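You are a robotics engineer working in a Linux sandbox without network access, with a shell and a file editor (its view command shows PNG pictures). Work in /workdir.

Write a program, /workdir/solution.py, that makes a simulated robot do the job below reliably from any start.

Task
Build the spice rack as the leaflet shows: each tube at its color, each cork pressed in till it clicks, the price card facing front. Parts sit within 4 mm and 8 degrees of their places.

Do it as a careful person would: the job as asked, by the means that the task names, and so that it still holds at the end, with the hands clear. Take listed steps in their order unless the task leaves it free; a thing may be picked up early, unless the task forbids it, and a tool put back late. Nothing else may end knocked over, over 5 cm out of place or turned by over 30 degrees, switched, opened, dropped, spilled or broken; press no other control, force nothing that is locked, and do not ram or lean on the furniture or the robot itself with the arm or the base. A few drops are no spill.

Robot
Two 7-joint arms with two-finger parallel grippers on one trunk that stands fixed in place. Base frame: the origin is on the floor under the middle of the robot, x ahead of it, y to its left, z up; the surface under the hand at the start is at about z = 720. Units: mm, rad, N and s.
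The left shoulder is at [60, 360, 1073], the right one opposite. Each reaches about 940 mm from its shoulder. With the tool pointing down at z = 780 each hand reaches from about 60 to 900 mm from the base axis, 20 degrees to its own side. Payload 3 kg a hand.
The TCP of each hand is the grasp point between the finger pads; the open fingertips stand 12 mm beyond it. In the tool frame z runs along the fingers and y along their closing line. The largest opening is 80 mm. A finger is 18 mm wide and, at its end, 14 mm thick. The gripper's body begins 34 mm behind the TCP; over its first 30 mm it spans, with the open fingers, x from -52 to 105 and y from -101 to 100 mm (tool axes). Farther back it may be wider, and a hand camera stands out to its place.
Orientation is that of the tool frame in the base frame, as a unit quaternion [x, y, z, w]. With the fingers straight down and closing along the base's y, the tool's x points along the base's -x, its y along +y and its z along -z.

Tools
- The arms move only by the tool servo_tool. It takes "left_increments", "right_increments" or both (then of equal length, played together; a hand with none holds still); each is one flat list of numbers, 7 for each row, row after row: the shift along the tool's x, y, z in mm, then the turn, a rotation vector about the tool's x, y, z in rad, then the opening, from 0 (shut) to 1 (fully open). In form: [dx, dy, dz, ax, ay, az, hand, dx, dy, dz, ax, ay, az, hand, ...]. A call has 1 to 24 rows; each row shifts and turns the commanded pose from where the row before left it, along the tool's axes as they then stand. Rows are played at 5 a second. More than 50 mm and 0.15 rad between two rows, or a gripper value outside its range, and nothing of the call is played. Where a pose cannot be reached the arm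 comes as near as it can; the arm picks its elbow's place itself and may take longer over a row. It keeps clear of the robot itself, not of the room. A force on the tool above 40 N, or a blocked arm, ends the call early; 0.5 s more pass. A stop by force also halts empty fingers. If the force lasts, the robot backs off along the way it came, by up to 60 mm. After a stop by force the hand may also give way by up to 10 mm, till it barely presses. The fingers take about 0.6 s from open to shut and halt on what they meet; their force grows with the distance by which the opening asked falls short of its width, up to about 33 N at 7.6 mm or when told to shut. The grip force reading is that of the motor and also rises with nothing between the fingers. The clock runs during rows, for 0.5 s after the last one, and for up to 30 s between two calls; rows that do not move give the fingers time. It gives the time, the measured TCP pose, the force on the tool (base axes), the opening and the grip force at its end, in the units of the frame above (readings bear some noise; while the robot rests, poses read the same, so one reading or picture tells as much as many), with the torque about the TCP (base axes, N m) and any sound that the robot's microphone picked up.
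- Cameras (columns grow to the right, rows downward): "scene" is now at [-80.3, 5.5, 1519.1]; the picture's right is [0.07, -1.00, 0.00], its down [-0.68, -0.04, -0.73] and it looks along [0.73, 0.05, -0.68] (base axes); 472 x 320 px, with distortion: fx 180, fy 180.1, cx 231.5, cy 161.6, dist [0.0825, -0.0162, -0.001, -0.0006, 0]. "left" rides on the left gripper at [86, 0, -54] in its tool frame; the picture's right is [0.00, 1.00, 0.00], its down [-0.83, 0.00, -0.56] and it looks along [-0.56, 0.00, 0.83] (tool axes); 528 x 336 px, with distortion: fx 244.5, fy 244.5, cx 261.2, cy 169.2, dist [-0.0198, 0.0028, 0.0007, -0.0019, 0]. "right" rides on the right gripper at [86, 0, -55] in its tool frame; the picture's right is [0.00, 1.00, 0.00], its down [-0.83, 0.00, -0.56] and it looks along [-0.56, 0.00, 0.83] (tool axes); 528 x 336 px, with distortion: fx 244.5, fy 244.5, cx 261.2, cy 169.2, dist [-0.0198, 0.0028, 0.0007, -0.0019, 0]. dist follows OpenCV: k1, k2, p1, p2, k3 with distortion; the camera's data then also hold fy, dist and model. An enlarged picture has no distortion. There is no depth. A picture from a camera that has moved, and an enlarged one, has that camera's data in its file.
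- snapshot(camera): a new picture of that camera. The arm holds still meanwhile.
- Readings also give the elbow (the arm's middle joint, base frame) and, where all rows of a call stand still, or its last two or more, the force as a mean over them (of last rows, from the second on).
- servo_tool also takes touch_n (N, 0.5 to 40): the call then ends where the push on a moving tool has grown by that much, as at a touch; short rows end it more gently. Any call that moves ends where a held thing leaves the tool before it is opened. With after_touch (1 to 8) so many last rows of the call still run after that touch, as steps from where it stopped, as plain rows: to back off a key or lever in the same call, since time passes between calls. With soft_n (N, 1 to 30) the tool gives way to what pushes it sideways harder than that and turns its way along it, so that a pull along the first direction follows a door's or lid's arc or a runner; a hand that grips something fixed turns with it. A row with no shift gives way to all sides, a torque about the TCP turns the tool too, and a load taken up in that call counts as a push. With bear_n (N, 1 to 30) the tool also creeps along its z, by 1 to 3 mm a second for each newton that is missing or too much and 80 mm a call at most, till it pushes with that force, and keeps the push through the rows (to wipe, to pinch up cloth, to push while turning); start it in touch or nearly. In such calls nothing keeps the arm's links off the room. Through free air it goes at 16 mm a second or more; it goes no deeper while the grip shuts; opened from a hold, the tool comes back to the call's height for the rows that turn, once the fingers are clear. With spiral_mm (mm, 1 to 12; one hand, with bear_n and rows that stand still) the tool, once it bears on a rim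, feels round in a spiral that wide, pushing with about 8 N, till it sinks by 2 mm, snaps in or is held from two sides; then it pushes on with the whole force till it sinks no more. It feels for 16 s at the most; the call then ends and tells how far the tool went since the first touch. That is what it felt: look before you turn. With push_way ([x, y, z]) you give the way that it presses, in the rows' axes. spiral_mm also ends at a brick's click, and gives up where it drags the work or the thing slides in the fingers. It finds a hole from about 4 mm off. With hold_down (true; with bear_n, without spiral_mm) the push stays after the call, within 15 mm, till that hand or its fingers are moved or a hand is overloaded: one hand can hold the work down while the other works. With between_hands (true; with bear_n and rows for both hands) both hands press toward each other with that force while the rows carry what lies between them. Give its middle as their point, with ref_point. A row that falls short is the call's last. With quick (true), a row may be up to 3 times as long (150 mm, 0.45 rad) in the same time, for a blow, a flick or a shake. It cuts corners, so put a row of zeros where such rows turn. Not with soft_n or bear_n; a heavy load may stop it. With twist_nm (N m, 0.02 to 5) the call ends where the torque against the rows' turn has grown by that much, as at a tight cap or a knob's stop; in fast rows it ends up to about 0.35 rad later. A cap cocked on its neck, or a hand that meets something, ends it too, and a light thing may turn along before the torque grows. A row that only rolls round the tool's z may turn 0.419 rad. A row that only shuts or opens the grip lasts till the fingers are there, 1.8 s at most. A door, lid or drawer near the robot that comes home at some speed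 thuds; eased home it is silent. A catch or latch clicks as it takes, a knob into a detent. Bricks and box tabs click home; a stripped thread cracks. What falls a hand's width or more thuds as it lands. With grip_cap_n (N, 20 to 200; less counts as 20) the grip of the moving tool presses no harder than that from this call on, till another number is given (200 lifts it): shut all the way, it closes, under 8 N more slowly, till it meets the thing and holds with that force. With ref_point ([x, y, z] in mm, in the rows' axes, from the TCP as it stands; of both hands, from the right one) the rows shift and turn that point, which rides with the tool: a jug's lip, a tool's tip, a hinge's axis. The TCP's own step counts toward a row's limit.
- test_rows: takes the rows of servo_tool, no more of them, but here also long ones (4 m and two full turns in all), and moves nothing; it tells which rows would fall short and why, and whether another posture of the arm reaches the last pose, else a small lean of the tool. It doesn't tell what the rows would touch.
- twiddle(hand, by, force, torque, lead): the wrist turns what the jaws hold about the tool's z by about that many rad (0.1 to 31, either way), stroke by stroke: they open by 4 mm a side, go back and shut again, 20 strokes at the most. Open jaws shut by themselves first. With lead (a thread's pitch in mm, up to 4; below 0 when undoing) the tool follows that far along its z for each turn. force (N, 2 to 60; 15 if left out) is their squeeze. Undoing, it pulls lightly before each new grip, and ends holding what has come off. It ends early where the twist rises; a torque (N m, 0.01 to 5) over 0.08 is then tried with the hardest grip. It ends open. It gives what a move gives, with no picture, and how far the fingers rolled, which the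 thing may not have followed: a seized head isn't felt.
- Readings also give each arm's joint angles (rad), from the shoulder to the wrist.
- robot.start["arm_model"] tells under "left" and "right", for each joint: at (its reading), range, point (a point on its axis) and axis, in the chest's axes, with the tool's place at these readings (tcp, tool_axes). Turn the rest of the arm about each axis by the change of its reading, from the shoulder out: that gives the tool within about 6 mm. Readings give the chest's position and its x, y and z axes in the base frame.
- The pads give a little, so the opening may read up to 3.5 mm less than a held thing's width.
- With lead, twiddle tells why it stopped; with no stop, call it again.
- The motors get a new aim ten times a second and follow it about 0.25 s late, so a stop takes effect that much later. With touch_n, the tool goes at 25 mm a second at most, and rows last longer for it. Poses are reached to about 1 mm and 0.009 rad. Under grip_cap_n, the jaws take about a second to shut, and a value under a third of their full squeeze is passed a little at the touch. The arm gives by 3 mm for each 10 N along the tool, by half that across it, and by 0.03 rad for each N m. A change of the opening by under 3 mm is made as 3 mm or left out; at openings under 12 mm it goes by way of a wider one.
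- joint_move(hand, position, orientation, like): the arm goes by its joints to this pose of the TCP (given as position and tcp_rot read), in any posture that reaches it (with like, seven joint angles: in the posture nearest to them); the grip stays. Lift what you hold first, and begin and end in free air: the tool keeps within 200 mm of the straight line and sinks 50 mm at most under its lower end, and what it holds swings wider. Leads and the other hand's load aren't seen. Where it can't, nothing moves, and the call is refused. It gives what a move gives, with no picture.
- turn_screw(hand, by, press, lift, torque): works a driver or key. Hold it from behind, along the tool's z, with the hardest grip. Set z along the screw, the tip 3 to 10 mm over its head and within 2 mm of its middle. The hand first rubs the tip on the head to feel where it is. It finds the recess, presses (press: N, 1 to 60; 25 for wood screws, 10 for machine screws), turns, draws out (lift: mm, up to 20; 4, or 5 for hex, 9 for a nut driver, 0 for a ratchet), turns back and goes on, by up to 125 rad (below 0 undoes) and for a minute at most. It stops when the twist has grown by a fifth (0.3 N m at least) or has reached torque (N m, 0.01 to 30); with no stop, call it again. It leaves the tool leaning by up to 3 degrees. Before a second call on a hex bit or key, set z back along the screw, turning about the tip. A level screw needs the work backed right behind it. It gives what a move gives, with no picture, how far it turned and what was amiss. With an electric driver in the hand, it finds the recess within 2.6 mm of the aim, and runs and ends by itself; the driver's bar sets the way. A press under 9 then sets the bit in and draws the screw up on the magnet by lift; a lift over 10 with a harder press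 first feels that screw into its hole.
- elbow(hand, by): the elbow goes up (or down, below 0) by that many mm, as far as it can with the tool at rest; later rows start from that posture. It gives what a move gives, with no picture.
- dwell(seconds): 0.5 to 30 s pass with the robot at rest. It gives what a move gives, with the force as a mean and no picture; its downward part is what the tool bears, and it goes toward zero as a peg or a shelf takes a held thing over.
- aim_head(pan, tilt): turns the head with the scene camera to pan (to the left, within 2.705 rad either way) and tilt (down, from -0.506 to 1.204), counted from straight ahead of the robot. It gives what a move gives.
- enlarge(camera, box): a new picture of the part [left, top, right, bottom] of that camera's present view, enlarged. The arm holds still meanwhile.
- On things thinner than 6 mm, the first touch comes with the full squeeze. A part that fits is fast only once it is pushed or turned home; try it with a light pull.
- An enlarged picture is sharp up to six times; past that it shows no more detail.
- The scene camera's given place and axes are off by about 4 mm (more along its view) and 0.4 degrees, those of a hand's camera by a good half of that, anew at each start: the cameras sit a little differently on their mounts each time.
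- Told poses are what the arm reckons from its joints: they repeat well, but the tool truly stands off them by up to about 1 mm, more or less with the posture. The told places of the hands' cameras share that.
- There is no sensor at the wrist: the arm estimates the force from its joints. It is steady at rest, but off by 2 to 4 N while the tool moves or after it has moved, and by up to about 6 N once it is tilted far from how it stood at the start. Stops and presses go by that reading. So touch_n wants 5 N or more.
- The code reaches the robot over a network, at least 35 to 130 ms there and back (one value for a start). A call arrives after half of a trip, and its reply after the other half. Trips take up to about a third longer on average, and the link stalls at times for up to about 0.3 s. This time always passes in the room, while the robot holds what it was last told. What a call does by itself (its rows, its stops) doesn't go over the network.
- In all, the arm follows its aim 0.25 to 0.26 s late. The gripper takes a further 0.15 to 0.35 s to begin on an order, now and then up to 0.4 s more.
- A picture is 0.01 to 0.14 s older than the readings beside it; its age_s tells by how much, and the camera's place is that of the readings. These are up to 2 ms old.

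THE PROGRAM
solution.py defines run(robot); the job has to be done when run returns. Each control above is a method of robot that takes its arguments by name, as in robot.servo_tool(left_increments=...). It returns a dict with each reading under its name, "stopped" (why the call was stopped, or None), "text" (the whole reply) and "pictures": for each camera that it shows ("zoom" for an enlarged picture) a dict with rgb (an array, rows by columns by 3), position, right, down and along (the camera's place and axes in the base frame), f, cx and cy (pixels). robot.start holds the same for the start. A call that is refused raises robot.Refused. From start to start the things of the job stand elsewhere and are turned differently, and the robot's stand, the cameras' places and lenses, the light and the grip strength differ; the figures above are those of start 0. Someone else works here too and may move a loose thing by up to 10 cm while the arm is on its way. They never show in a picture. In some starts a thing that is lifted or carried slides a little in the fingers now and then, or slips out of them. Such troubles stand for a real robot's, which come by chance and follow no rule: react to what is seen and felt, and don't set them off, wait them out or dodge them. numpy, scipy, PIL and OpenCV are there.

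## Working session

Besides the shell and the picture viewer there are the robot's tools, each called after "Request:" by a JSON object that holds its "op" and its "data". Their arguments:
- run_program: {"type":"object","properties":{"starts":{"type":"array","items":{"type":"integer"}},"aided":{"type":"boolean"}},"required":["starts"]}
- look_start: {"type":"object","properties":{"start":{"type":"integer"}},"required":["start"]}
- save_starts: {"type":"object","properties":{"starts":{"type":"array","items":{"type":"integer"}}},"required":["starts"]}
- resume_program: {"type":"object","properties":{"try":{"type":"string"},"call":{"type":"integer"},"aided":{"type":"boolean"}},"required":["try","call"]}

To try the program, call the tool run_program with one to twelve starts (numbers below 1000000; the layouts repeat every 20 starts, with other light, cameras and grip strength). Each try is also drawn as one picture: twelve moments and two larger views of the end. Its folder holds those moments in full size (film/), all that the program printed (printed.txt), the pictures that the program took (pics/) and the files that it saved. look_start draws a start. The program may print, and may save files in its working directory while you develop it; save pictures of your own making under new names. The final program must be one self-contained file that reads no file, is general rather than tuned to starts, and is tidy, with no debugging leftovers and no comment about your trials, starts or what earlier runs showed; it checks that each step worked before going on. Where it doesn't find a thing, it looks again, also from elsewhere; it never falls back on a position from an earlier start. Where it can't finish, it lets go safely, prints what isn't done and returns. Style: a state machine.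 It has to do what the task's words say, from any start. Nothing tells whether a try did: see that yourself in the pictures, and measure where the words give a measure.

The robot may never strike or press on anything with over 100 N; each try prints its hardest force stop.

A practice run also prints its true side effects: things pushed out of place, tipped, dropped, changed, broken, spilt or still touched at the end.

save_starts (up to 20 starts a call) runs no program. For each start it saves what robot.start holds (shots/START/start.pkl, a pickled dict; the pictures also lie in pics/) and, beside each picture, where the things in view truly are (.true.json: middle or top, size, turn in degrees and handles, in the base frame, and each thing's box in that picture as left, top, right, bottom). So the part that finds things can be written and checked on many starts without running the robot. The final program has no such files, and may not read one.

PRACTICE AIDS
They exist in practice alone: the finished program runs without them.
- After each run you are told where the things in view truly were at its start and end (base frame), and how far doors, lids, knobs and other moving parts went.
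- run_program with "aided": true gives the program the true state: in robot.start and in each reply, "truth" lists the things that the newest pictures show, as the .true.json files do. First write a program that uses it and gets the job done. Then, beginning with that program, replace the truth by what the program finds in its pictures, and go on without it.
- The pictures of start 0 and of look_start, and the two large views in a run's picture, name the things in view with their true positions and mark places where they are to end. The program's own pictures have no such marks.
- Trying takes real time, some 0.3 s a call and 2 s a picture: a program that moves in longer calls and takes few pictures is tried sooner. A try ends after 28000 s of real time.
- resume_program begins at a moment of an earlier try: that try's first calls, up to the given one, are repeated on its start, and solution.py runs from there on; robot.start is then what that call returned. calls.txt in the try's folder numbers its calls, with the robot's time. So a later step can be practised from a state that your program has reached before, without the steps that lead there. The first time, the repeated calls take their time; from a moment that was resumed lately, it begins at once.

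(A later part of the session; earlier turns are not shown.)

```bash
cd /workdir && ls && ls src dev && wc -l src/*.py && cat src/a_geo.py src/b_vis.py
```

```text
__pycache__
dev
mont.py
pics
runs
shots
solution.py
src
start0
dev:
bf.sh
col.py
e1.py
e2.py
e3.py
e4.py
e5.py
e6.py
e7.py
e8.py
f1.py
f2.py
f3.py
ld.py
leaf.py
lg.sh
lib0.py
m1.pkl
m1.py
m2.py
meas.py
reach.py
refit.py
sm.py
sub.py
t1.py
t10.py
t11.py
t12.py
t2.py
t3.py
t4.py
t5.py
t6.py
t7.py
t8.py
t9.py
tv.py
v1.py

src:
a_geo.py
b_vis.py
build.sh
c_arm.py
d_job.py
final.py
harness.py
stop_survey.py
   243 src/a_geo.py
   274 src/b_vis.py
   148 src/c_arm.py
   586 src/d_job.py
  1251 src/final.py
    94 src/harness.py
     1 src/stop_survey.py
  2597 total
"""Builds the spice rack in the leaflet's order: ends, rail, tubes, corks, price card.

Every part is found and measured by fitting its outline to the hand cameras' pictures.
While one hand carries a part, the other looks at it from the side, so that a part which
has slid in the fingers is still set in straight.  Lengths are in mm, angles in degrees.
"""
import itertools
from copy import copy
from dataclasses import dataclass
from enum import Enum, auto
from functools import cached_property

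import cv2
import numpy as np
from numpy.linalg import inv, norm
from scipy.ndimage import map_coordinates
from scipy.optimize import least_squares, linear_sum_assignment
from scipy.spatial.transform import Rotation

X, Y, Z = np.eye(3)


# ---------------------------------------------------------------- poses (4 x 4 matrices)

def frame(position=(0, 0, 0), axes=np.eye(3)):
    pose = np.eye(4)
    pose[:3, :3], pose[:3, 3] = axes, position
    return pose


def turn(axis, degrees=1.0):
    return frame(axes=Rotation.from_rotvec(np.multiply(axis, degrees), degrees=True).as_matrix())


def moved(pose, step, basis):
    """The pose after a step (shift, then rotation vector) along and about the basis' axes."""
    return basis @ frame(step[:3]) @ turn(step[3:]) @ inv(basis) @ pose


def raised(pose, height):
    return frame(height * Z) @ pose


def place(pose, points):
    return np.asarray(points, float) @ pose[:3, :3].T + pose[:3, 3]


def spot(pose):
    return pose[:3, 3]


def unit(vectors):
    return vectors / np.maximum(norm(vectors, axis=-1, keepdims=True), 1e-9)


def bearing(vector):
    return np.degrees(np.arctan2(vector[1], vector[0]))


def angle_between(a, b):
    return np.degrees(np.arccos(np.clip(a @ b, -1, 1)))


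def rotation_vector(pose):
    return Rotation.from_matrix(pose[:3, :3]).as_rotvec(degrees=True)


def wrapped(degrees, period=360):
    return (degrees + period / 2) % period - period / 2


def attitude(heading, pitch):
    """Fingers down, camera toward the heading; a positive pitch lifts the camera's side."""
    return turn(Z, heading) @ turn(Y, -pitch) @ turn(X, 180)


# ---------------------------------------------------------------- shapes
# An outline is an array of rows: point, direction of the edge, and the way out of the
# shape's colour (zero where the edge is no part of the coloured silhouette).

def line(start, end, outward=(0, 0, 0)):
    start, end = np.asarray(start, float), np.asarray(end, float)
    length = norm(end - start)
    count = int(np.clip(length / 3, 1, 24))
    points = start + np.outer((np.arange(count) + 1) / (count + 1), end - start)
    return np.hstack([points, np.tile([*(end - start) / length, *outward], (count, 1))])


def ring(centre, diameter, count=24):
    angles = np.arange(count) * 2 * np.pi / count
    radial = np.stack([np.cos(angles), np.sin(angles), 0 * angles], axis=1)
    return np.hstack([centre + radial * diameter / 2, np.cross(Z, radial), 0 * radial])


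def oblong(centre, depth, width):
    corners = [np.add(centre, (a * depth / 2, b * width / 2, 0))
               for a, b in ((-1, -1), (1, -1), (1, 1), (-1, 1))]
    return np.vstack([line(corners[i - 1], corners[i]) for i in range(4)])


class Box:
    clear = False

    def __init__(self, centre, size):
        self.centre, self.half = np.array(centre, float), np.array(size, float) / 2

    def contains(self, points, margin=0.0):
        return (abs(points - self.centre) < self.half + margin).all(axis=-1)

    def outline(self, eye):
        rows = []
        for along, first, second in ((X, Y, Z), (Y, Z, X), (Z, X, Y)):
            for a, b in itertools.product((first, -first), (second, -second)):
                middle = self.centre + (a + b) * self.half
                facing = [(eye - middle) @ side > 0 for side in (a, b)]
                if any(facing):
                    outward = 0 * a if all(facing) else b if facing[0] else a
                    rows.append(line(middle - along * self.half, middle + along * self.half, outward))
        return np.vstack(rows) if rows else np.empty((0, 9))


class Cylinder:
    def __init__(self, bottom, top, diameter, clear=False):
        self.centre = Z * (bottom + top) / 2
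        self.half = np.array([diameter, diameter, top - bottom]) / 2
        self.clear = clear

    def contains(self, points, margin=0.0):
        offset = points - self.centre
        return ((norm(offset[..., :2], axis=-1) < self.half[0] + margin)
                & (abs(offset[..., 2]) < self.half[2] + margin))

    def outline(self, eye):
        radius, rows = self.half[0], []
        for cap in (Z, -Z):
            middle = self.centre + cap * self.half
            rim = ring(middle, 2 * radius)
            radial = (rim[:, :3] - middle) / radius
            wall_seen = ((eye - rim[:, :3]) * radial).sum(axis=1) > 0
            cap_seen = (eye - middle) @ cap > 0
            rim[:, 6:] = (radial if cap_seen else cap) * (wall_seen != cap_seen)[:, None]
            rows.append(rim[wall_seen | cap_seen])
        distance = norm(eye[:2])
        if distance > radius:
            for side in (-1, 1):
                radial = turn(Z, bearing(eye) + side * np.degrees(np.arccos(radius / distance)))[:3, 0]
                middle = self.centre + radius * radial
                rows.append(line(middle - Z * self.half, middle + Z * self.half, radial))
        rows = np.vstack(rows)
        rows[:, 6:] *= not self.clear
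        return rows


class Shape:
    """Solids, the edges of holes in their top, and core points that show the shape's colour."""

    def __init__(self, solids, marks=(), core=()):
        self.solids, self.marks, self.core = solids, list(marks), np.reshape(core, (-1, 3))
        self.low = np.min([s.centre - s.half for s in solids], axis=0)
        self.high = np.max([s.centre + s.half for s in solids], axis=0)
        self.radius = norm(np.maximum(-self.low, self.high))

    @cached_property
    def edge_points(self):
        return np.vstack([solid.outline(np.full(3, far))[:, :3] for solid in self.solids for far in (-1e3, 1e3)])

    def meets(self, other, pose, margin):
        """Whether the other shape, at this pose in the own frame, comes within the margin."""
        return norm(spot(pose)) < self.radius + other.radius + margin and (
            self.contains(place(pose, other.edge_points), margin).any()
            or other.contains(place(inv(pose), self.edge_points), margin).any())

    def contains(self, points, margin=0.0):
        return np.any([solid.contains(points, margin) for solid in self.solids], axis=0)

    def hides(self, points, eye):
        rays = unit(eye - points)
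        nearest = -(points * rays).sum(axis=1)
        close = (norm(points + nearest[:, None] * rays, axis=1) < self.radius) & (nearest > -self.radius)
        hidden = np.zeros(len(points), bool)
        if close.any():
            steps = np.maximum(nearest[close, None] + np.linspace(-1, 1, 60) * self.radius, 1.0)
            samples = points[close, None] + steps[..., None] * rays[close, None]
            hidden[close] = np.any([solid.contains(samples, -0.3) for solid in self.solids if not solid.clear], axis=(0, 2))
        return hidden

    def outline(self, eye):
        rows = np.vstack([solid.outline(eye) for solid in self.solids]
                         + [mark for mark in self.marks if eye[2] > mark[0, 2]])
        rows = rows[~self.hides(rows[:, :3], eye)]
        beyond = rows[:, :3] + rows[:, 6:]
        rows[self.contains(beyond, 0.1) | self.hides(beyond, eye), 6:] = 0
        return rows


PALM = [Box((0, 0, -47), (38, 204, 26)), Box((0, 0, -90), (62, 204, 60)), Box((-39, 0, -67), (26, 40, 42))]
HAND_BODY = Shape(PALM + [Box((88, 0, -58), (34, 44, 42))])


def fingers(gap):
    return [Box((0, side * (gap / 2 + out), z), (19, thick, length))
            for side in (-1, 1) for out, thick, z, length in ((7, 15, 1.5, 22), (20, 14, -22, 26))]


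def hand_shape(gap):
    return Shape(fingers(gap) + PALM)


class Fingertips(Shape):
    """The open fingers as their own camera sees them: the edges of the black pads and white backs."""
    EDGES = ((40, 9.6, 53, 9.6), (40, -5.1, 50, -5.1), (49.1, 9, 49.1, -5), (54.2, 9, 54.2, -5))

    def outline(self, eye):
        return np.vstack([line((9, side * y0, z0), (9, side * y1, z1)) for y0, z0, y1, z1 in self.EDGES for side in (-1, 1)])


FINGERTIPS = Fingertips(fingers(80))
HOLES = 34.0 * (3.5 - np.arange(8))
END_SLOTS = (-152.0, 152.0)
ROW, CARD_SLOT = 12.0, -30.0

BASE = Shape([Box((0, 0, 0), (86, 332, 18))],
             [ring((ROW, y, 9), 23.5, 12) for y in HOLES]
             + [oblong((ROW, y, 9), 31.5, 13.3) for y in END_SLOTS] + [oblong((CARD_SLOT, 0, 9), 4.2, 62)],
             [(x, y, 9) for x in (-36, -12, 36) for y in (-158, -100, -50, 50, 100, 158)])
RAIL = Shape([Box((0, 0, 0), (52, 332, 8))],
             [ring((0, y, 4), 23.8, 12) for y in HOLES] + [oblong((0, y, 4), 32, 13.5) for y in END_SLOTS],
             [(x, y, 4) for x in (-20, 20) for y in (-160, -100, -35, 35, 100, 160)])
END = Shape([Box((0, 0, 0), (52, 12, 50)), Box((0, 0, 30.5), (30, 12, 11)), Box((0, 0, -30.5), (30, 12, 11))],
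            core=[(x, 0, z) for x in (-21, 0, 21) for z in (0, 21)])
TUBE = Shape([Cylinder(-50, 35, 22), Cylinder(35, 50, 22, clear=True)], [ring(35 * Z, 17.4), ring(50 * Z, 17.4)],
             [(x, y, 31) for x in (-3, 3) for y in (-3, 3)] + [(0, 0, z) for z in range(-16, 25, 8)])
CORK = Shape([Cylinder(-2, 11, 24.2), Cylinder(-12, -2, 16.6)], [ring(12 * Z, 22)],
             [(x, y, 8) for x in (-6, 6) for y in (-6, 6)])
CARD = Shape([Box((0, 0, 0), (3, 60, 50))], core=[(0, y, z) for y in (-26, 0, 26) for z in (-5, 24.5)])

# Colours: log(red / green), log(blue / green) and log brightness, all less the green board's.
WOOD, WALNUT, WHITE = (0.58, -0.17, 0.45), (0.66, -0.05, 0.0), (0.34, 0.14, 0.5)
SPICES = {"yellow": (0.68, -0.92, 0.0), "red": (1.3, -0.03, -0.35), "green": (0.04, -0.7, -0.15),
          "cream": (0.42, 0.0, 0.55), "brown": (0.69, -0.03, -0.45), "pink": (0.6, 0.15, 0.55),
          "black": (0.35, 0.18, -0.6), "purple": (0.92, 0.65, -0.3)}


# ---------------------------------------------------------------- seeing

SEEN = 0.3    # the least score of an outline that is really there


@dataclass
class Camera:
    """What has been learnt of one hand's camera: its pose on the hand and the board's colour in it."""
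    mount: np.ndarray
    board: np.ndarray = None


class View:
    """One undistorted picture, with the pose of the hand that took it and the things that may hide a part."""
    DIRECTIONS = 8

    def __init__(self, picture, camera, hand, blockers=()):
        self.camera, self.hand, self.blockers = camera, hand, list(blockers)
        self.focal, self.centre = picture["f"], np.array([picture["cx"], picture["cy"]], float)
        rgb = np.asarray(picture["rgb"], np.float32)[..., :3]
        self.size = np.array(rgb.shape[1::-1])
        self.tone = 100 * np.log(cv2.GaussianBlur(rgb, (0, 0), 0.8) + 20)
        red, green, blue = cv2.split(np.log(cv2.GaussianBlur(rgb, (0, 0), 1.0) + 6))
        self.colours = np.dstack([red - green, blue - green, (red + green + blue) / 3])
        self.cache = {}

    @property
    def pose(self):
        return self.hand @ self.camera.mount

    def project(self, points):
        local = place(inv(self.pose), points)
        return self.centre + self.focal * local[..., :2] / np.maximum(local[..., 2:], 1.0)

    def pixel_size(self, point):
        return max(place(inv(self.pose), point)[2], 30.0) / self.focal

    def on_plane(self, pixels, height):
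        rays = np.column_stack([(pixels - self.centre) / self.focal, np.ones(len(pixels))]) @ self.pose[:3, :3].T
        return spot(self.pose) + rays * (height - spot(self.pose)[2]) / np.minimum(rays[:, 2:], -0.05)

    def sees(self, points, others=()):
        pixels = self.project(points)
        seen = ((pixels > 3) & (pixels < self.size - 4)).all(axis=1)
        for shape, pose in [*self.blockers, *others]:
            back = inv(pose)
            seen[seen] = ~shape.hides(place(back, points[seen]), place(back, spot(self.pose)))
        return seen

    def sample(self, image, pixels, *layer):
        column, row = np.moveaxis(np.clip(np.rint(pixels), 0, self.size - 1).astype(np.intp), -1, 0)
        return image[(row, column, *layer)]

    def board_pixels(self):
        red, blue = self.colours[..., 0], self.colours[..., 1]
        return (red < -0.17) & (blue > -0.38) & (blue < 0.05) & (self.colours[..., 2] > 3.5)

    def colour_at(self, points):
        return np.median(self.sample(self.colours, self.project(points)), axis=0) - self.camera.board

    def likeness(self, colour):
        """Per pixel, 0 to 1: how like the colour it is; with no colour, how unlike the board."""
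        if colour not in self.cache:
            hue = np.array(colour or (0, 0))[:2]
            distance = norm(self.colours[..., :2] - self.camera.board[:2] - hue, axis=2)
            like = 1 / (1 + (distance / max(0.15, 0.3 * norm(hue - WHITE[:2]))) ** 4)
            self.cache[colour] = (like if colour else 1 - like).astype(np.float32)
        return self.cache[colour]

    def edge_maps(self, tolerance):
        """Per pixel and direction, 0 to 1: the strength of an edge within so many pixels."""
        tolerance = int(np.clip(round(tolerance), 0, 10))
        if tolerance not in self.cache:
            blur = 0.5 + 0.2 * tolerance
            tone = cv2.GaussianBlur(self.tone, (0, 0), blur)
            dx, dy = (cv2.Sobel(tone, cv2.CV_32F, *order) * (1 + blur) / 12 for order in ((1, 0), (0, 1)))
            angles = np.arange(self.DIRECTIONS) * np.pi / self.DIRECTIONS
            slopes = np.dstack([norm(dx * np.cos(a) + dy * np.sin(a), axis=2) for a in angles])
            excess = np.maximum(slopes - 2 * np.roll(slopes, self.DIRECTIONS // 2, axis=2) - 1, 0)
            strength = (excess / (excess + 5)).astype(np.float32)
            disc = cv2.getStructuringElement(cv2.MORPH_ELLIPSE, (2 * tolerance + 1,) * 2)
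            self.cache[tolerance] = cv2.GaussianBlur(cv2.dilate(strength, disc), (0, 0), blur)
        return self.cache[tolerance]

    def outline(self, shape, pose, floor=-np.inf, others=()):
        rows = shape.outline(place(inv(pose), spot(self.pose)))
        points = place(pose, rows[:, :3])
        return rows[self.sees(points, others) & (points[:, 2] > floor)]

    def trace(self, outline, pose):
        """The outline in the picture: its pixels, their normals, and which way is out (1, -1 or 0)."""
        pixels = self.project(place(pose, outline[:, :3]))
        along = unit(self.project(place(pose, outline[:, :3] + 0.1 * outline[:, 3:6])) - pixels)
        normals = along[:, ::-1] * (1, -1)
        outward = self.project(place(pose, outline[:, :3] + outline[:, 6:])) - pixels
        return pixels, normals, np.sign(np.round((outward * normals).sum(axis=1), 6))

    def agreement(self, outline, colour, pose, shifts, tolerance):
        """For each shift of the pose, the outline's summed support by edges and colour."""
        _, normals, outward = self.trace(outline, pose)
        pixels = self.project(place(pose, outline[:, :3]) + shifts[:, None])
        scale = self.pixel_size(spot(pose))
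        layer = np.rint(np.arctan2(normals[:, 1], normals[:, 0]) * self.DIRECTIONS / np.pi).astype(int)
        edges = self.sample(self.edge_maps(tolerance / scale), pixels, layer % self.DIRECTIONS)
        rim = outward != 0
        across = (normals * outward[:, None])[rim] * max((tolerance + 0.8) / scale, 2)
        like = self.likeness(colour)
        contrast = self.sample(like, pixels[:, rim] - across) - self.sample(like, pixels[:, rim] + across)
        return edges.sum(axis=1) + 0.5 * contrast.sum(axis=1)

    def edges(self, outline, pose, reach):
        """Outline points with an edge within reach, and for each the plane from the lens through it."""
        pixels, normals, _ = self.trace(outline, pose)
        span = max(reach / self.pixel_size(spot(pose)), 1.5)
        offsets = np.arange(-np.ceil(span) - 1.5, np.ceil(span) + 1.6, 0.5)
        probes = pixels[:, None] + offsets[:, None] * normals[:, None]
        along = normals[:, None, ::-1] * (1, -1)
        profile = np.stack([np.mean([map_coordinates(self.tone[..., channel], (probes + k * along).T[::-1],
                                                     order=1, mode="nearest").T for k in (-1.5, 0, 1.5)], axis=0)
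                            for channel in range(3)], axis=-1)
        slope, offsets = norm(profile[:, 2:] - profile[:, :-2], axis=2), offsets[1:-1]
        before, here, after = slope[:, :-2], slope[:, 1:-1], slope[:, 2:]
        peaks = here * (here >= before) * (here > after) / (1 + (offsets[1:-1] / span) ** 2)
        best = np.arange(len(pixels)), peaks.argmax(axis=1)
        bend = np.minimum(before[best] - 2 * here[best] + after[best], -1e-6)
        offset = offsets[1:-1][best[1]] + 0.25 * np.clip((before[best] - after[best]) / bend, -2, 2)
        found = peaks[best] > 2.5
        pixels = pixels + offset[:, None] * normals
        planes = np.column_stack([normals, -((pixels - self.centre) * normals).sum(axis=1) / self.focal])
        return outline[found, :3], unit(planes[found])

    def misfit(self, pose, points, planes, scale=0.3):
        """The distances of the points from their planes, those beyond the scale counted lightly."""
        scale = max(scale, 0.5 * self.pixel_size(spot(pose)))
        distance = (place(inv(self.pose) @ pose, points) * planes).sum(axis=1) / scale
        return 0.4 * np.sign(distance) * np.sqrt(np.log1p(distance ** 2))


@dataclass
class Fit:
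    pose: np.ndarray
    score: float


class Matcher:
    """Fits a shape of one colour to some views; the floor and the other shapes may hide some of it."""

    def __init__(self, shape, colour, views, floor=-np.inf, others=()):
        self.shape, self.colour, self.views = shape, colour, views
        self.floor, self.others = floor, others

    def outlines(self, pose):
        pairs = [(view, view.outline(self.shape, pose, self.floor, self.others)) for view in self.views]
        return [(view, outline) for view, outline in pairs if len(outline) > 8]

    def scores(self, outlines, pose, shifts, tolerance):
        total = sum(view.agreement(outline, self.colour, pose, shifts, tolerance) for view, outline in outlines)
        return total / (20 + sum(len(outline) for _, outline in outlines)) * np.ones(len(shifts))

    def score(self, pose):
        return self.scores(self.outlines(pose), pose, np.zeros((1, 3)), 0.4)[0]

    def share(self, pose):
        """How much of what the views show of the shape's core has its colour."""
        core = place(pose, self.shape.core)
        likeness = np.concatenate([view.sample(view.likeness(self.colour), view.project(core[view.sees(core, self.others)]))
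                                   for view in self.views])
        return likeness.mean() if len(likeness) else 0.0

    def confirms(self, fit):
        return fit.score > SEEN and self.share(fit.pose) > 0.2

    def guesses(self, pose, basis, spans, count, grid=2.0):
        """The best few poses of a grid that spans so far along and about the basis' axes."""
        lever = self.shape.radius + norm(spot(pose) - spot(basis))
        steps = [grid] * 3 + [np.degrees(1.3 * grid / lever)] * 3
        ranges = [step * np.arange(-(span // step), span // step + 1) for span, step in zip(spans, steps)]
        shifts = np.array(list(itertools.product(*ranges[:3]))) @ basis[:3, :3].T
        outlines = [(view, rows[::1 + len(rows) // 160]) for view, rows in self.outlines(pose)]
        poses = [moved(pose, (0, 0, 0, *spin), basis) for spin in itertools.product(*ranges[3:])]
        scores = np.array([self.scores(outlines, turned, shifts, grid / 2) for turned in poses])
        corners = np.array([self.shape.low, self.shape.high])
        best = []
        for index in np.argsort(-scores, axis=None)[:300]:
            guess = frame(shifts[index % len(shifts)]) @ poses[index // len(shifts)]
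            if all(abs(place(guess, corners) - place(other, corners)).max() > 1.6 * grid for other in best):
                best.append(guess)
            if len(best) == count:
                break
        return best

    def refine(self, start, basis, slack):
        """Draws the outline onto the edges; slack is how far it may well move along and about each axis."""
        pose, step, slack = start, np.zeros(6), np.array(slack, float)
        for reach in (2.0, 1.2, 0.8):
            seen = [(view, view.edges(outline, pose, reach)) for view, outline in self.outlines(pose)]

            def errors(values):
                trial = moved(start, values * slack, basis)
                return np.concatenate([view.misfit(trial, *edges) for view, edges in seen] + [values])

            step = least_squares(errors, step, method="lm", xtol=1e-3, ftol=1e-3).x
            pose = moved(start, step * slack, basis)
        return Fit(pose, self.score(pose))

    def fit(self, pose, spans, slack, basis=None, count=3, grid=2.0):
        basis = frame(spot(pose)) if basis is None else basis
        fits = [self.refine(guess, basis, slack) for guess in self.guesses(pose, basis, spans, count, grid)]
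        return max(fits, key=lambda fit: fit.score)

    def seeds(self, points, rests, count):
        """The likeliest poses among the shape's rests set at these points, by colour and top edges."""
        middle = np.mean(place(rests[0], self.shape.core), axis=0)
        looks = [(view, view.sees(points + middle, self.others)) for view in self.views]
        witnesses = sum(seen.astype(float) for _, seen in looks) + 0.05
        found = []
        for rest in rests:
            core, share = place(rest, self.shape.core), np.zeros(len(points))
            for view, seen in looks:
                share[seen] += view.sample(view.likeness(self.colour), view.project(points[seen, None] + core)).mean(axis=1)
            likely, merit = share > 0.6 * witnesses, np.zeros(len(points))
            top = self.shape.outline(place(inv(rest), 2000 * Z))
            for view, seen in looks:
                if (likely & seen).any():
                    origin = points[likely & seen].mean(axis=0)
                    merit[likely & seen] += view.agreement(top, self.colour, frame(origin) @ rest,
                                                           points[likely & seen] - origin, 2.5) / len(top)
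            found += [(merit[i] / (witnesses[i] + 0.2), frame(points[i]) @ rest) for i in np.flatnonzero(likely)]
        seeds = []
        for _, seed in sorted(found, key=lambda pair: -pair[0]):
            if len(seeds) < count and all(norm(spot(seed) - spot(other)) > 11 for other in seeds):
                seeds.append(seed)
        return seeds


def centre_camera(camera, views):
    """Shifts the camera on its hand to where its views show the open fingers in their true place."""
    shifts = []
    for view in map(copy, views):
        view.blockers = []
        fit = Matcher(FINGERTIPS, None, [view]).fit(view.hand, (7, 7, 7, 0, 0, 0), (5, 5, 5, 0, 0, 0), grid=1)
        shifts.append(spot(inv(fit.pose) @ view.hand))
    camera.mount = frame(np.median(shifts, axis=0)) @ camera.mount


def calibrate(cameras, views, base):
    """Turns the cameras about their fingertips till their views agree on the base; gives its pose."""
    fits = [(view, Matcher(BASE, WOOD, [view]).fit(base, (10, 10, 0, 0, 0, 1), (5, 5, 3, 0.5, 0.5, 1), count=1))
            for view in views]
    sightings = [(view, view.edges(view.outline(BASE, fit.pose), fit.pose, 0.8)) for view, fit in fits if fit.score > SEEN]
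    mounts = [camera.mount for camera in cameras]

    def apply(values):
        for camera, mount, error in zip(cameras, mounts, values[6:].reshape(-1, 3)):
            camera.mount = turn(0.25 * error) @ mount
        return moved(base, values[:6] * (10, 10, 10, 0.05, 0.05, 2), frame(spot(base)))

    def errors(values):
        pose = apply(values)
        return np.concatenate([view.misfit(pose, *edges, 0.8) for view, edges in sightings] + [values])

    return apply(least_squares(errors, np.zeros(6 + 3 * len(cameras)), method="lm").x)


def name_colours(colours, names):
    """Gives each of the colours a different one of the spices' names."""
    colours, known = np.reshape(colours, (-1, 3)), np.array([SPICES[name] for name in names])
    differences = colours[:, None] - known
    if len(colours) > 4:
        differences[..., 2] -= np.median(colours[:, 2]) - np.median(known[:, 2])
    _, order = linear_sum_assignment(norm(differences * (1, 1, 0.5), axis=2))
    return [names[index] for index in order]
```

```bash
cd /workdir && cat src/c_arm.py src/harness.py src/build.sh
```

```text
# ---------------------------------------------------------------- moving

class Trouble(Exception):
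    """A move was refused, stopped or fell short."""


class Link:
    """The robot's controls and their newest readings."""

    def __init__(self, robot):
        self.robot, self.readings = robot, robot.start

    def move(self, **arguments):
        try:
            self.readings = self.robot.servo_tool(**arguments)
        except self.robot.Refused as refusal:
            raise Trouble(str(refusal)) from refusal
        return self.readings

    def picture(self, side, box):
        reply = self.robot.enlarge(camera=side, box=box)
        self.readings = {**self.readings, **reply}
        return reply["pictures"]["zoom"]


class Arm:
    ROWS, ROW_TURN, FULL_GAP = 24, 8.0, 80.0
    PAUSE = [[0] * 6] * 2
    WRIST, WRIST_OFFSET, STRETCH = 207.0, 88.0, 719.0

    def __init__(self, link, side):
        self.link, self.side = link, side
        self.sign = 1 if side == "left" else -1
        start = link.readings
        self.shoulder = np.add(start["chest position"], start["arm_model"][side]["point"][0])
        picture = start["pictures"][side]
        axes = Rotation.from_matrix(np.transpose([picture[key] for key in ("right", "down", "along")]))
        self.camera = Camera(inv(self.pose) @ frame(picture["position"], axes.as_matrix()))
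        self.lens = View(picture, self.camera, self.pose)
        self.aim, self.opening = self.pose, self.FULL_GAP
        self.clicked = False

    @property
    def pose(self):
        readings = self.link.readings
        return frame(readings[self.side + "_position"], Rotation.from_quat(readings[self.side + "_tcp_rot"]).as_matrix())

    @property
    def gap(self):
        return self.link.readings[self.side + "_finger_gap"]

    def bearing_to(self, point):
        return bearing(point - self.shoulder)

    def spare_reach(self, pose):
        """How much farther the arm could stretch at this pose."""
        fingers = pose[:3, 2]
        wrist = spot(pose) - self.WRIST * fingers - self.shoulder
        return self.STRETCH - np.hypot(wrist @ fingers, norm(np.cross(wrist, fingers)) - self.WRIST_OFFSET)

    def coordinates(self, pose):
        """Position, lean from the vertical and twist about it, the twist wound within the wrist's range."""
        lean = unit(np.cross(-Z, pose[:3, 2])) * angle_between(-Z, pose[:3, 2])
        twist = bearing(-(turn(-lean) @ pose)[:3, 0])
        middle = self.bearing_to(spot(pose)) - 55 * self.sign
        return np.array([*spot(pose), *lean, middle + wrapped(twist - middle)])

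    def rows_to(self, target, step):
        start, end = self.coordinates(self.aim), self.coordinates(target)
        change = end - start
        count = int(max(norm(change[:3]) / step, (norm(change[3:6]) + abs(change[6])) / self.ROW_TURN)) + 1
        poses = [frame(c[:3]) @ turn(c[3:6]) @ attitude(c[6] + 180, 0) for c in np.linspace(start, end, count + 1)]
        steps = [inv(before) @ after for before, after in zip(poses, poses[1:])]
        return [[*spot(s), *np.radians(rotation_vector(s))] for s in steps]

    def play(self, rows, **options):
        """Plays rows of increments; tells whether something stopped them."""
        for first in range(0, len(rows), self.ROWS):
            flat = [float(v) for row in rows[first:first + self.ROWS] for v in (*row, self.opening / self.FULL_GAP)]
            reply = self.link.move(**{self.side + "_increments": flat}, **options)
            sounds = [text for text in reply["text"].splitlines() if text.startswith("heard")]
            self.clicked |= any("snap" in sound or "click" in sound for sound in sounds)
            if reply["stopped"]:
                return True
        return False

    def reckon(self, target):
        """Updates the estimate of the commanded pose; tells whether the tool is at the target."""
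        error = inv(target) @ self.pose
        arrived = norm(spot(error)) < 3 and norm(rotation_vector(error)) < 2
        self.aim = target @ frame(0.4 * spot(error)) @ turn(0.4 * rotation_vector(error)) if arrived else self.pose
        return arrived

    def go(self, target, step=45.0, exact=True):
        for _ in range(2):
            stopped = self.play(self.rows_to(target, step) + self.PAUSE)
            arrived = self.reckon(target)
            if stopped:
                raise Trouble(self.link.readings["stopped"])
            if arrived or (not exact and norm(spot(self.pose) - spot(target)) < 20):
                return
        raise Trouble(f"the {self.side} hand does not reach {np.round(spot(target))}")

    def settle(self, target, point):
        """Goes to the target and trims till the point, which rides with the tool, is there as well."""
        self.go(target, 12.0)
        for _ in range(3):
            miss = point - place(self.pose @ inv(target), point)
            if norm(miss[:2]) < 0.35:
                break
            self.aim = frame(miss) @ self.aim
            self.play([[*miss @ self.pose[:3, :3], 0, 0, 0]])

    def feel(self, shift, force, step=3.0):
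        """Moves by the shift till the push has grown by the force; tells whether it did."""
        target = frame(shift) @ self.aim
        touched = self.play(self.rows_to(target, step), touch_n=force)
        self.aim = frame(spot(self.pose), target[:3, :3]) if touched else target
        return touched

    def spiral(self, width, force):
        """Feels round for a hole under the held part and pushes the part down into it."""
        self.play(self.PAUSE, spiral_mm=width, bear_n=force, push_way=(-Z @ self.pose[:3, :3]).tolist())
        self.aim = frame(spot(self.pose), self.aim[:3, :3])

    def grip(self, opening, **options):
        self.opening = opening
        self.play(self.PAUSE, **options)

    def travel(self, target, height):
        """Up to the height, across, and down to the target."""
        here = self.aim
        if norm(spot(target)[:2] - spot(here)[:2]) > 20:
            if spot(here)[2] < height - 5:
                self.go(raised(here, height - spot(here)[2]), exact=False)
            if spot(target)[2] < height - 5:
                self.go(raised(target, height - spot(target)[2]), exact=False)
        self.go(target)

    def box_around(self, point, span):
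        """The part of the camera's picture that shows so many mm around the point."""
        self.lens.hand = self.pose
        size = self.lens.size
        half = size / 2 * np.clip(span / self.lens.pixel_size(point) / size[1], 1 / 6, 1)
        middle = np.clip(self.lens.project(point), half, size - half)
        return [int(round(value)) for value in (*middle - half, *middle + half)]




# ======== practice harness (not part of the final program)
import pickle as _pk, time as _tm, traceback as _tb
np.set_printoptions(precision=1, suppress=True, linewidth=220)
_LOG = open("log.txt", "w"); _PICS = []; _G = {}
def _log(*a):
    print(*a, file=_LOG, flush=True)
def _truth(reply):
    t = reply.get("truth")
    if t is not None: _G["truth"] = t if not isinstance(t, dict) else t["things"]
def _near(name, p):
    name = {"end": "rack end"}.get(name, name)
    c = [t for t in _G.get("truth", []) if name in t["name"]]
    if not c: return None
    t = min(c, key=lambda t: norm(np.array(t["centre"]) - p))
    return t
def _tr(name, p):
    t = _near(name, p)
    return "" if t is None else f"true {t['centre']} yaw {t['yaw']} tilt {t['tilt']} err {p - np.array(t['centre'])}"
class _Spy:
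    def __init__(s, r): s.r = r; s.start = r.start; s.Refused = r.Refused; s.n = 0
    def __getattr__(s, name):
        def call(**k):
            rep = getattr(s.r, name)(**k); s.n += 1; _truth(rep)
            if name == "servo_tool":
                side = "left" if "left_increments" in k else "right"
                extra = [l[:200] for l in rep["text"].split("\n") if not l.startswith(("left", "right", "stops so far", "chest", "head", "clock", "truth"))]
                opts = {a: b for a, b in k.items() if "increments" not in a and a != "push_way"}
                if extra or opts:
                    _log(f"    #{s.n} t{rep['clock']:.0f} {side[0]} {opts} {rep[side + '_position']} F{rep[side + '_ft_force']} gap {rep[side + '_finger_gap']} {extra}")
            return rep
        return call
_look = Builder.look
def _look2(self, arm, *a, **k):
    pic = {}
    orig = self.link.picture
    def grab(*b):
        p = orig(*b); pic.update(p); return p
    self.link.picture = grab
    v = _look(self, arm, *a, **k); self.link.picture = orig
    v.index = len(_PICS)
    pic["jpg"] = cv2.imencode(".png", np.asarray(pic.pop("rgb"))[..., ::-1])[1]
    pic.update(side=arm.side, hands=[(e.gap, e.pose) for e in self.arms], truth=_G.get("truth"), state=_G.get("state"))
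    _PICS.append(pic)
    return v
Builder.look = _look2
_FITS = []
_fit = Matcher.fit
def _fit2(self, pose, spans, slack, basis=None, **k):
    t = _tm.time(); f = _fit(self, pose, spans, slack, basis, **k)
    shape = [n for n in ("BASE", "RAIL", "END", "TUBE", "CORK", "CARD", "FINGERTIPS") if globals()[n] is self.shape][0]
    names = {id(globals()[n]): n for n in ("BASE", "RAIL", "END", "TUBE", "CORK", "CARD")}
    job = _G["b"].job
    name = job.part.name if job else "none"
    _FITS.append(dict(state=_G.get("state"), shape=shape, name=name, colour=self.colour, views=[v.index for v in self.views], floor=self.floor, others=[(names[id(s)], p) for s, p in self.others],
                      pose=pose, spans=spans, slack=slack, basis=basis, k=k, out=f.pose, score=f.score, truth=_near(name, spot(f.pose))))
    d = inv(pose if basis is None else basis) @ f.pose @ inv(pose) @ (pose if basis is None else basis)
    _log(f"  fit{len(_FITS) - 1} {shape} v{[v.index for v in self.views]} s={f.score:.2f}/{self.share(f.pose):.2f} at {spot(f.pose)} d {spot(d)} {rotation_vector(d)} {_tr(name, spot(f.pose))} {_tm.time() - t:.1f}s")
    return f
Matcher.fit = _fit2
def _wrap(name):
    f = getattr(Builder, name)
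    def g(self):
        _G["state"] = name; _G["b"] = self
        j = self.job
        if name in ("locate",): _log(f"== {j.part.name} {j.arm.side} -> {spot(j.seat)} call {self.link.robot.n} t{self.link.readings['clock']:.0f}")
        try: r = f(self)
        except Trouble as e:
            _log("  TROUBLE", name, e, "call", self.link.robot.n); raise
        if name == "survey":
            _log("base", None if self.base is None else (spot(self.base), np.round(rotation_vector(self.base), 2).tolist()), [np.round(spot(a.camera.mount), 1).tolist() for a in self.arms])
            for p in self.parts: _log("  part", p.name, spot(p.pose), rotation_vector(p.pose))
            _log("  places", [(p.name, round(spot(p.pose)[1])) for p in self.places])
        if name in ("insert", "press"): _log(f"  {name} -> {r.name} short {self.short_of_seat():.1f} clicked {j.arm.clicked} {_tr(j.part.name, spot(j.arm.pose @ j.hold))}")
        if name == "align": _log(f"  hold {spot(j.hold)} pitch {angle_between(-Z, j.hold[:3, 2]):.1f} -> {r.name}")
        if name == "tamp": _log(f"  tamp clicked {j.arm.clicked}")
        if name == "verify": _log(f"  verify {'OK' if j.part.at else 'BAD'}")
        if name in ("search", "recover", "inspect"): _log(f"  {name} -> {r and r.name} call {self.link.robot.n}")
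        return r
    setattr(Builder, name, g)
for _s in State: _wrap(_s.name.lower())
_follow = Builder.follow_rack
def _follow2(self, *a):
    d = _follow(self, *a)
    if d: _log(f"  RACK moved {d:.1f} to {spot(self.base)} {_tr('base', spot(self.base))}")
    return d
Builder.follow_rack = _follow2
def run(robot):
    b = Builder(_Spy(robot))
    try: b.run()
    except Exception: print(_tb.format_exc()[-120:]); _log(_tb.format_exc())
    _log("end", b.link.readings["clock"], "calls", b.link.robot.n)
    _pk.dump(dict(pics=_PICS, fits=_FITS, cams={a.side: (a.camera.mount, a.camera.board) for a in b.arms}, base=b.base), open("data.pkl", "wb"))
cd /workdir/src; cat a_geo.py b_vis.py c_arm.py d_job.py > final.py; cat final.py harness.py $1 > ../solution.py; python3 -m py_compile ../solution.py && wc -l final.py
```

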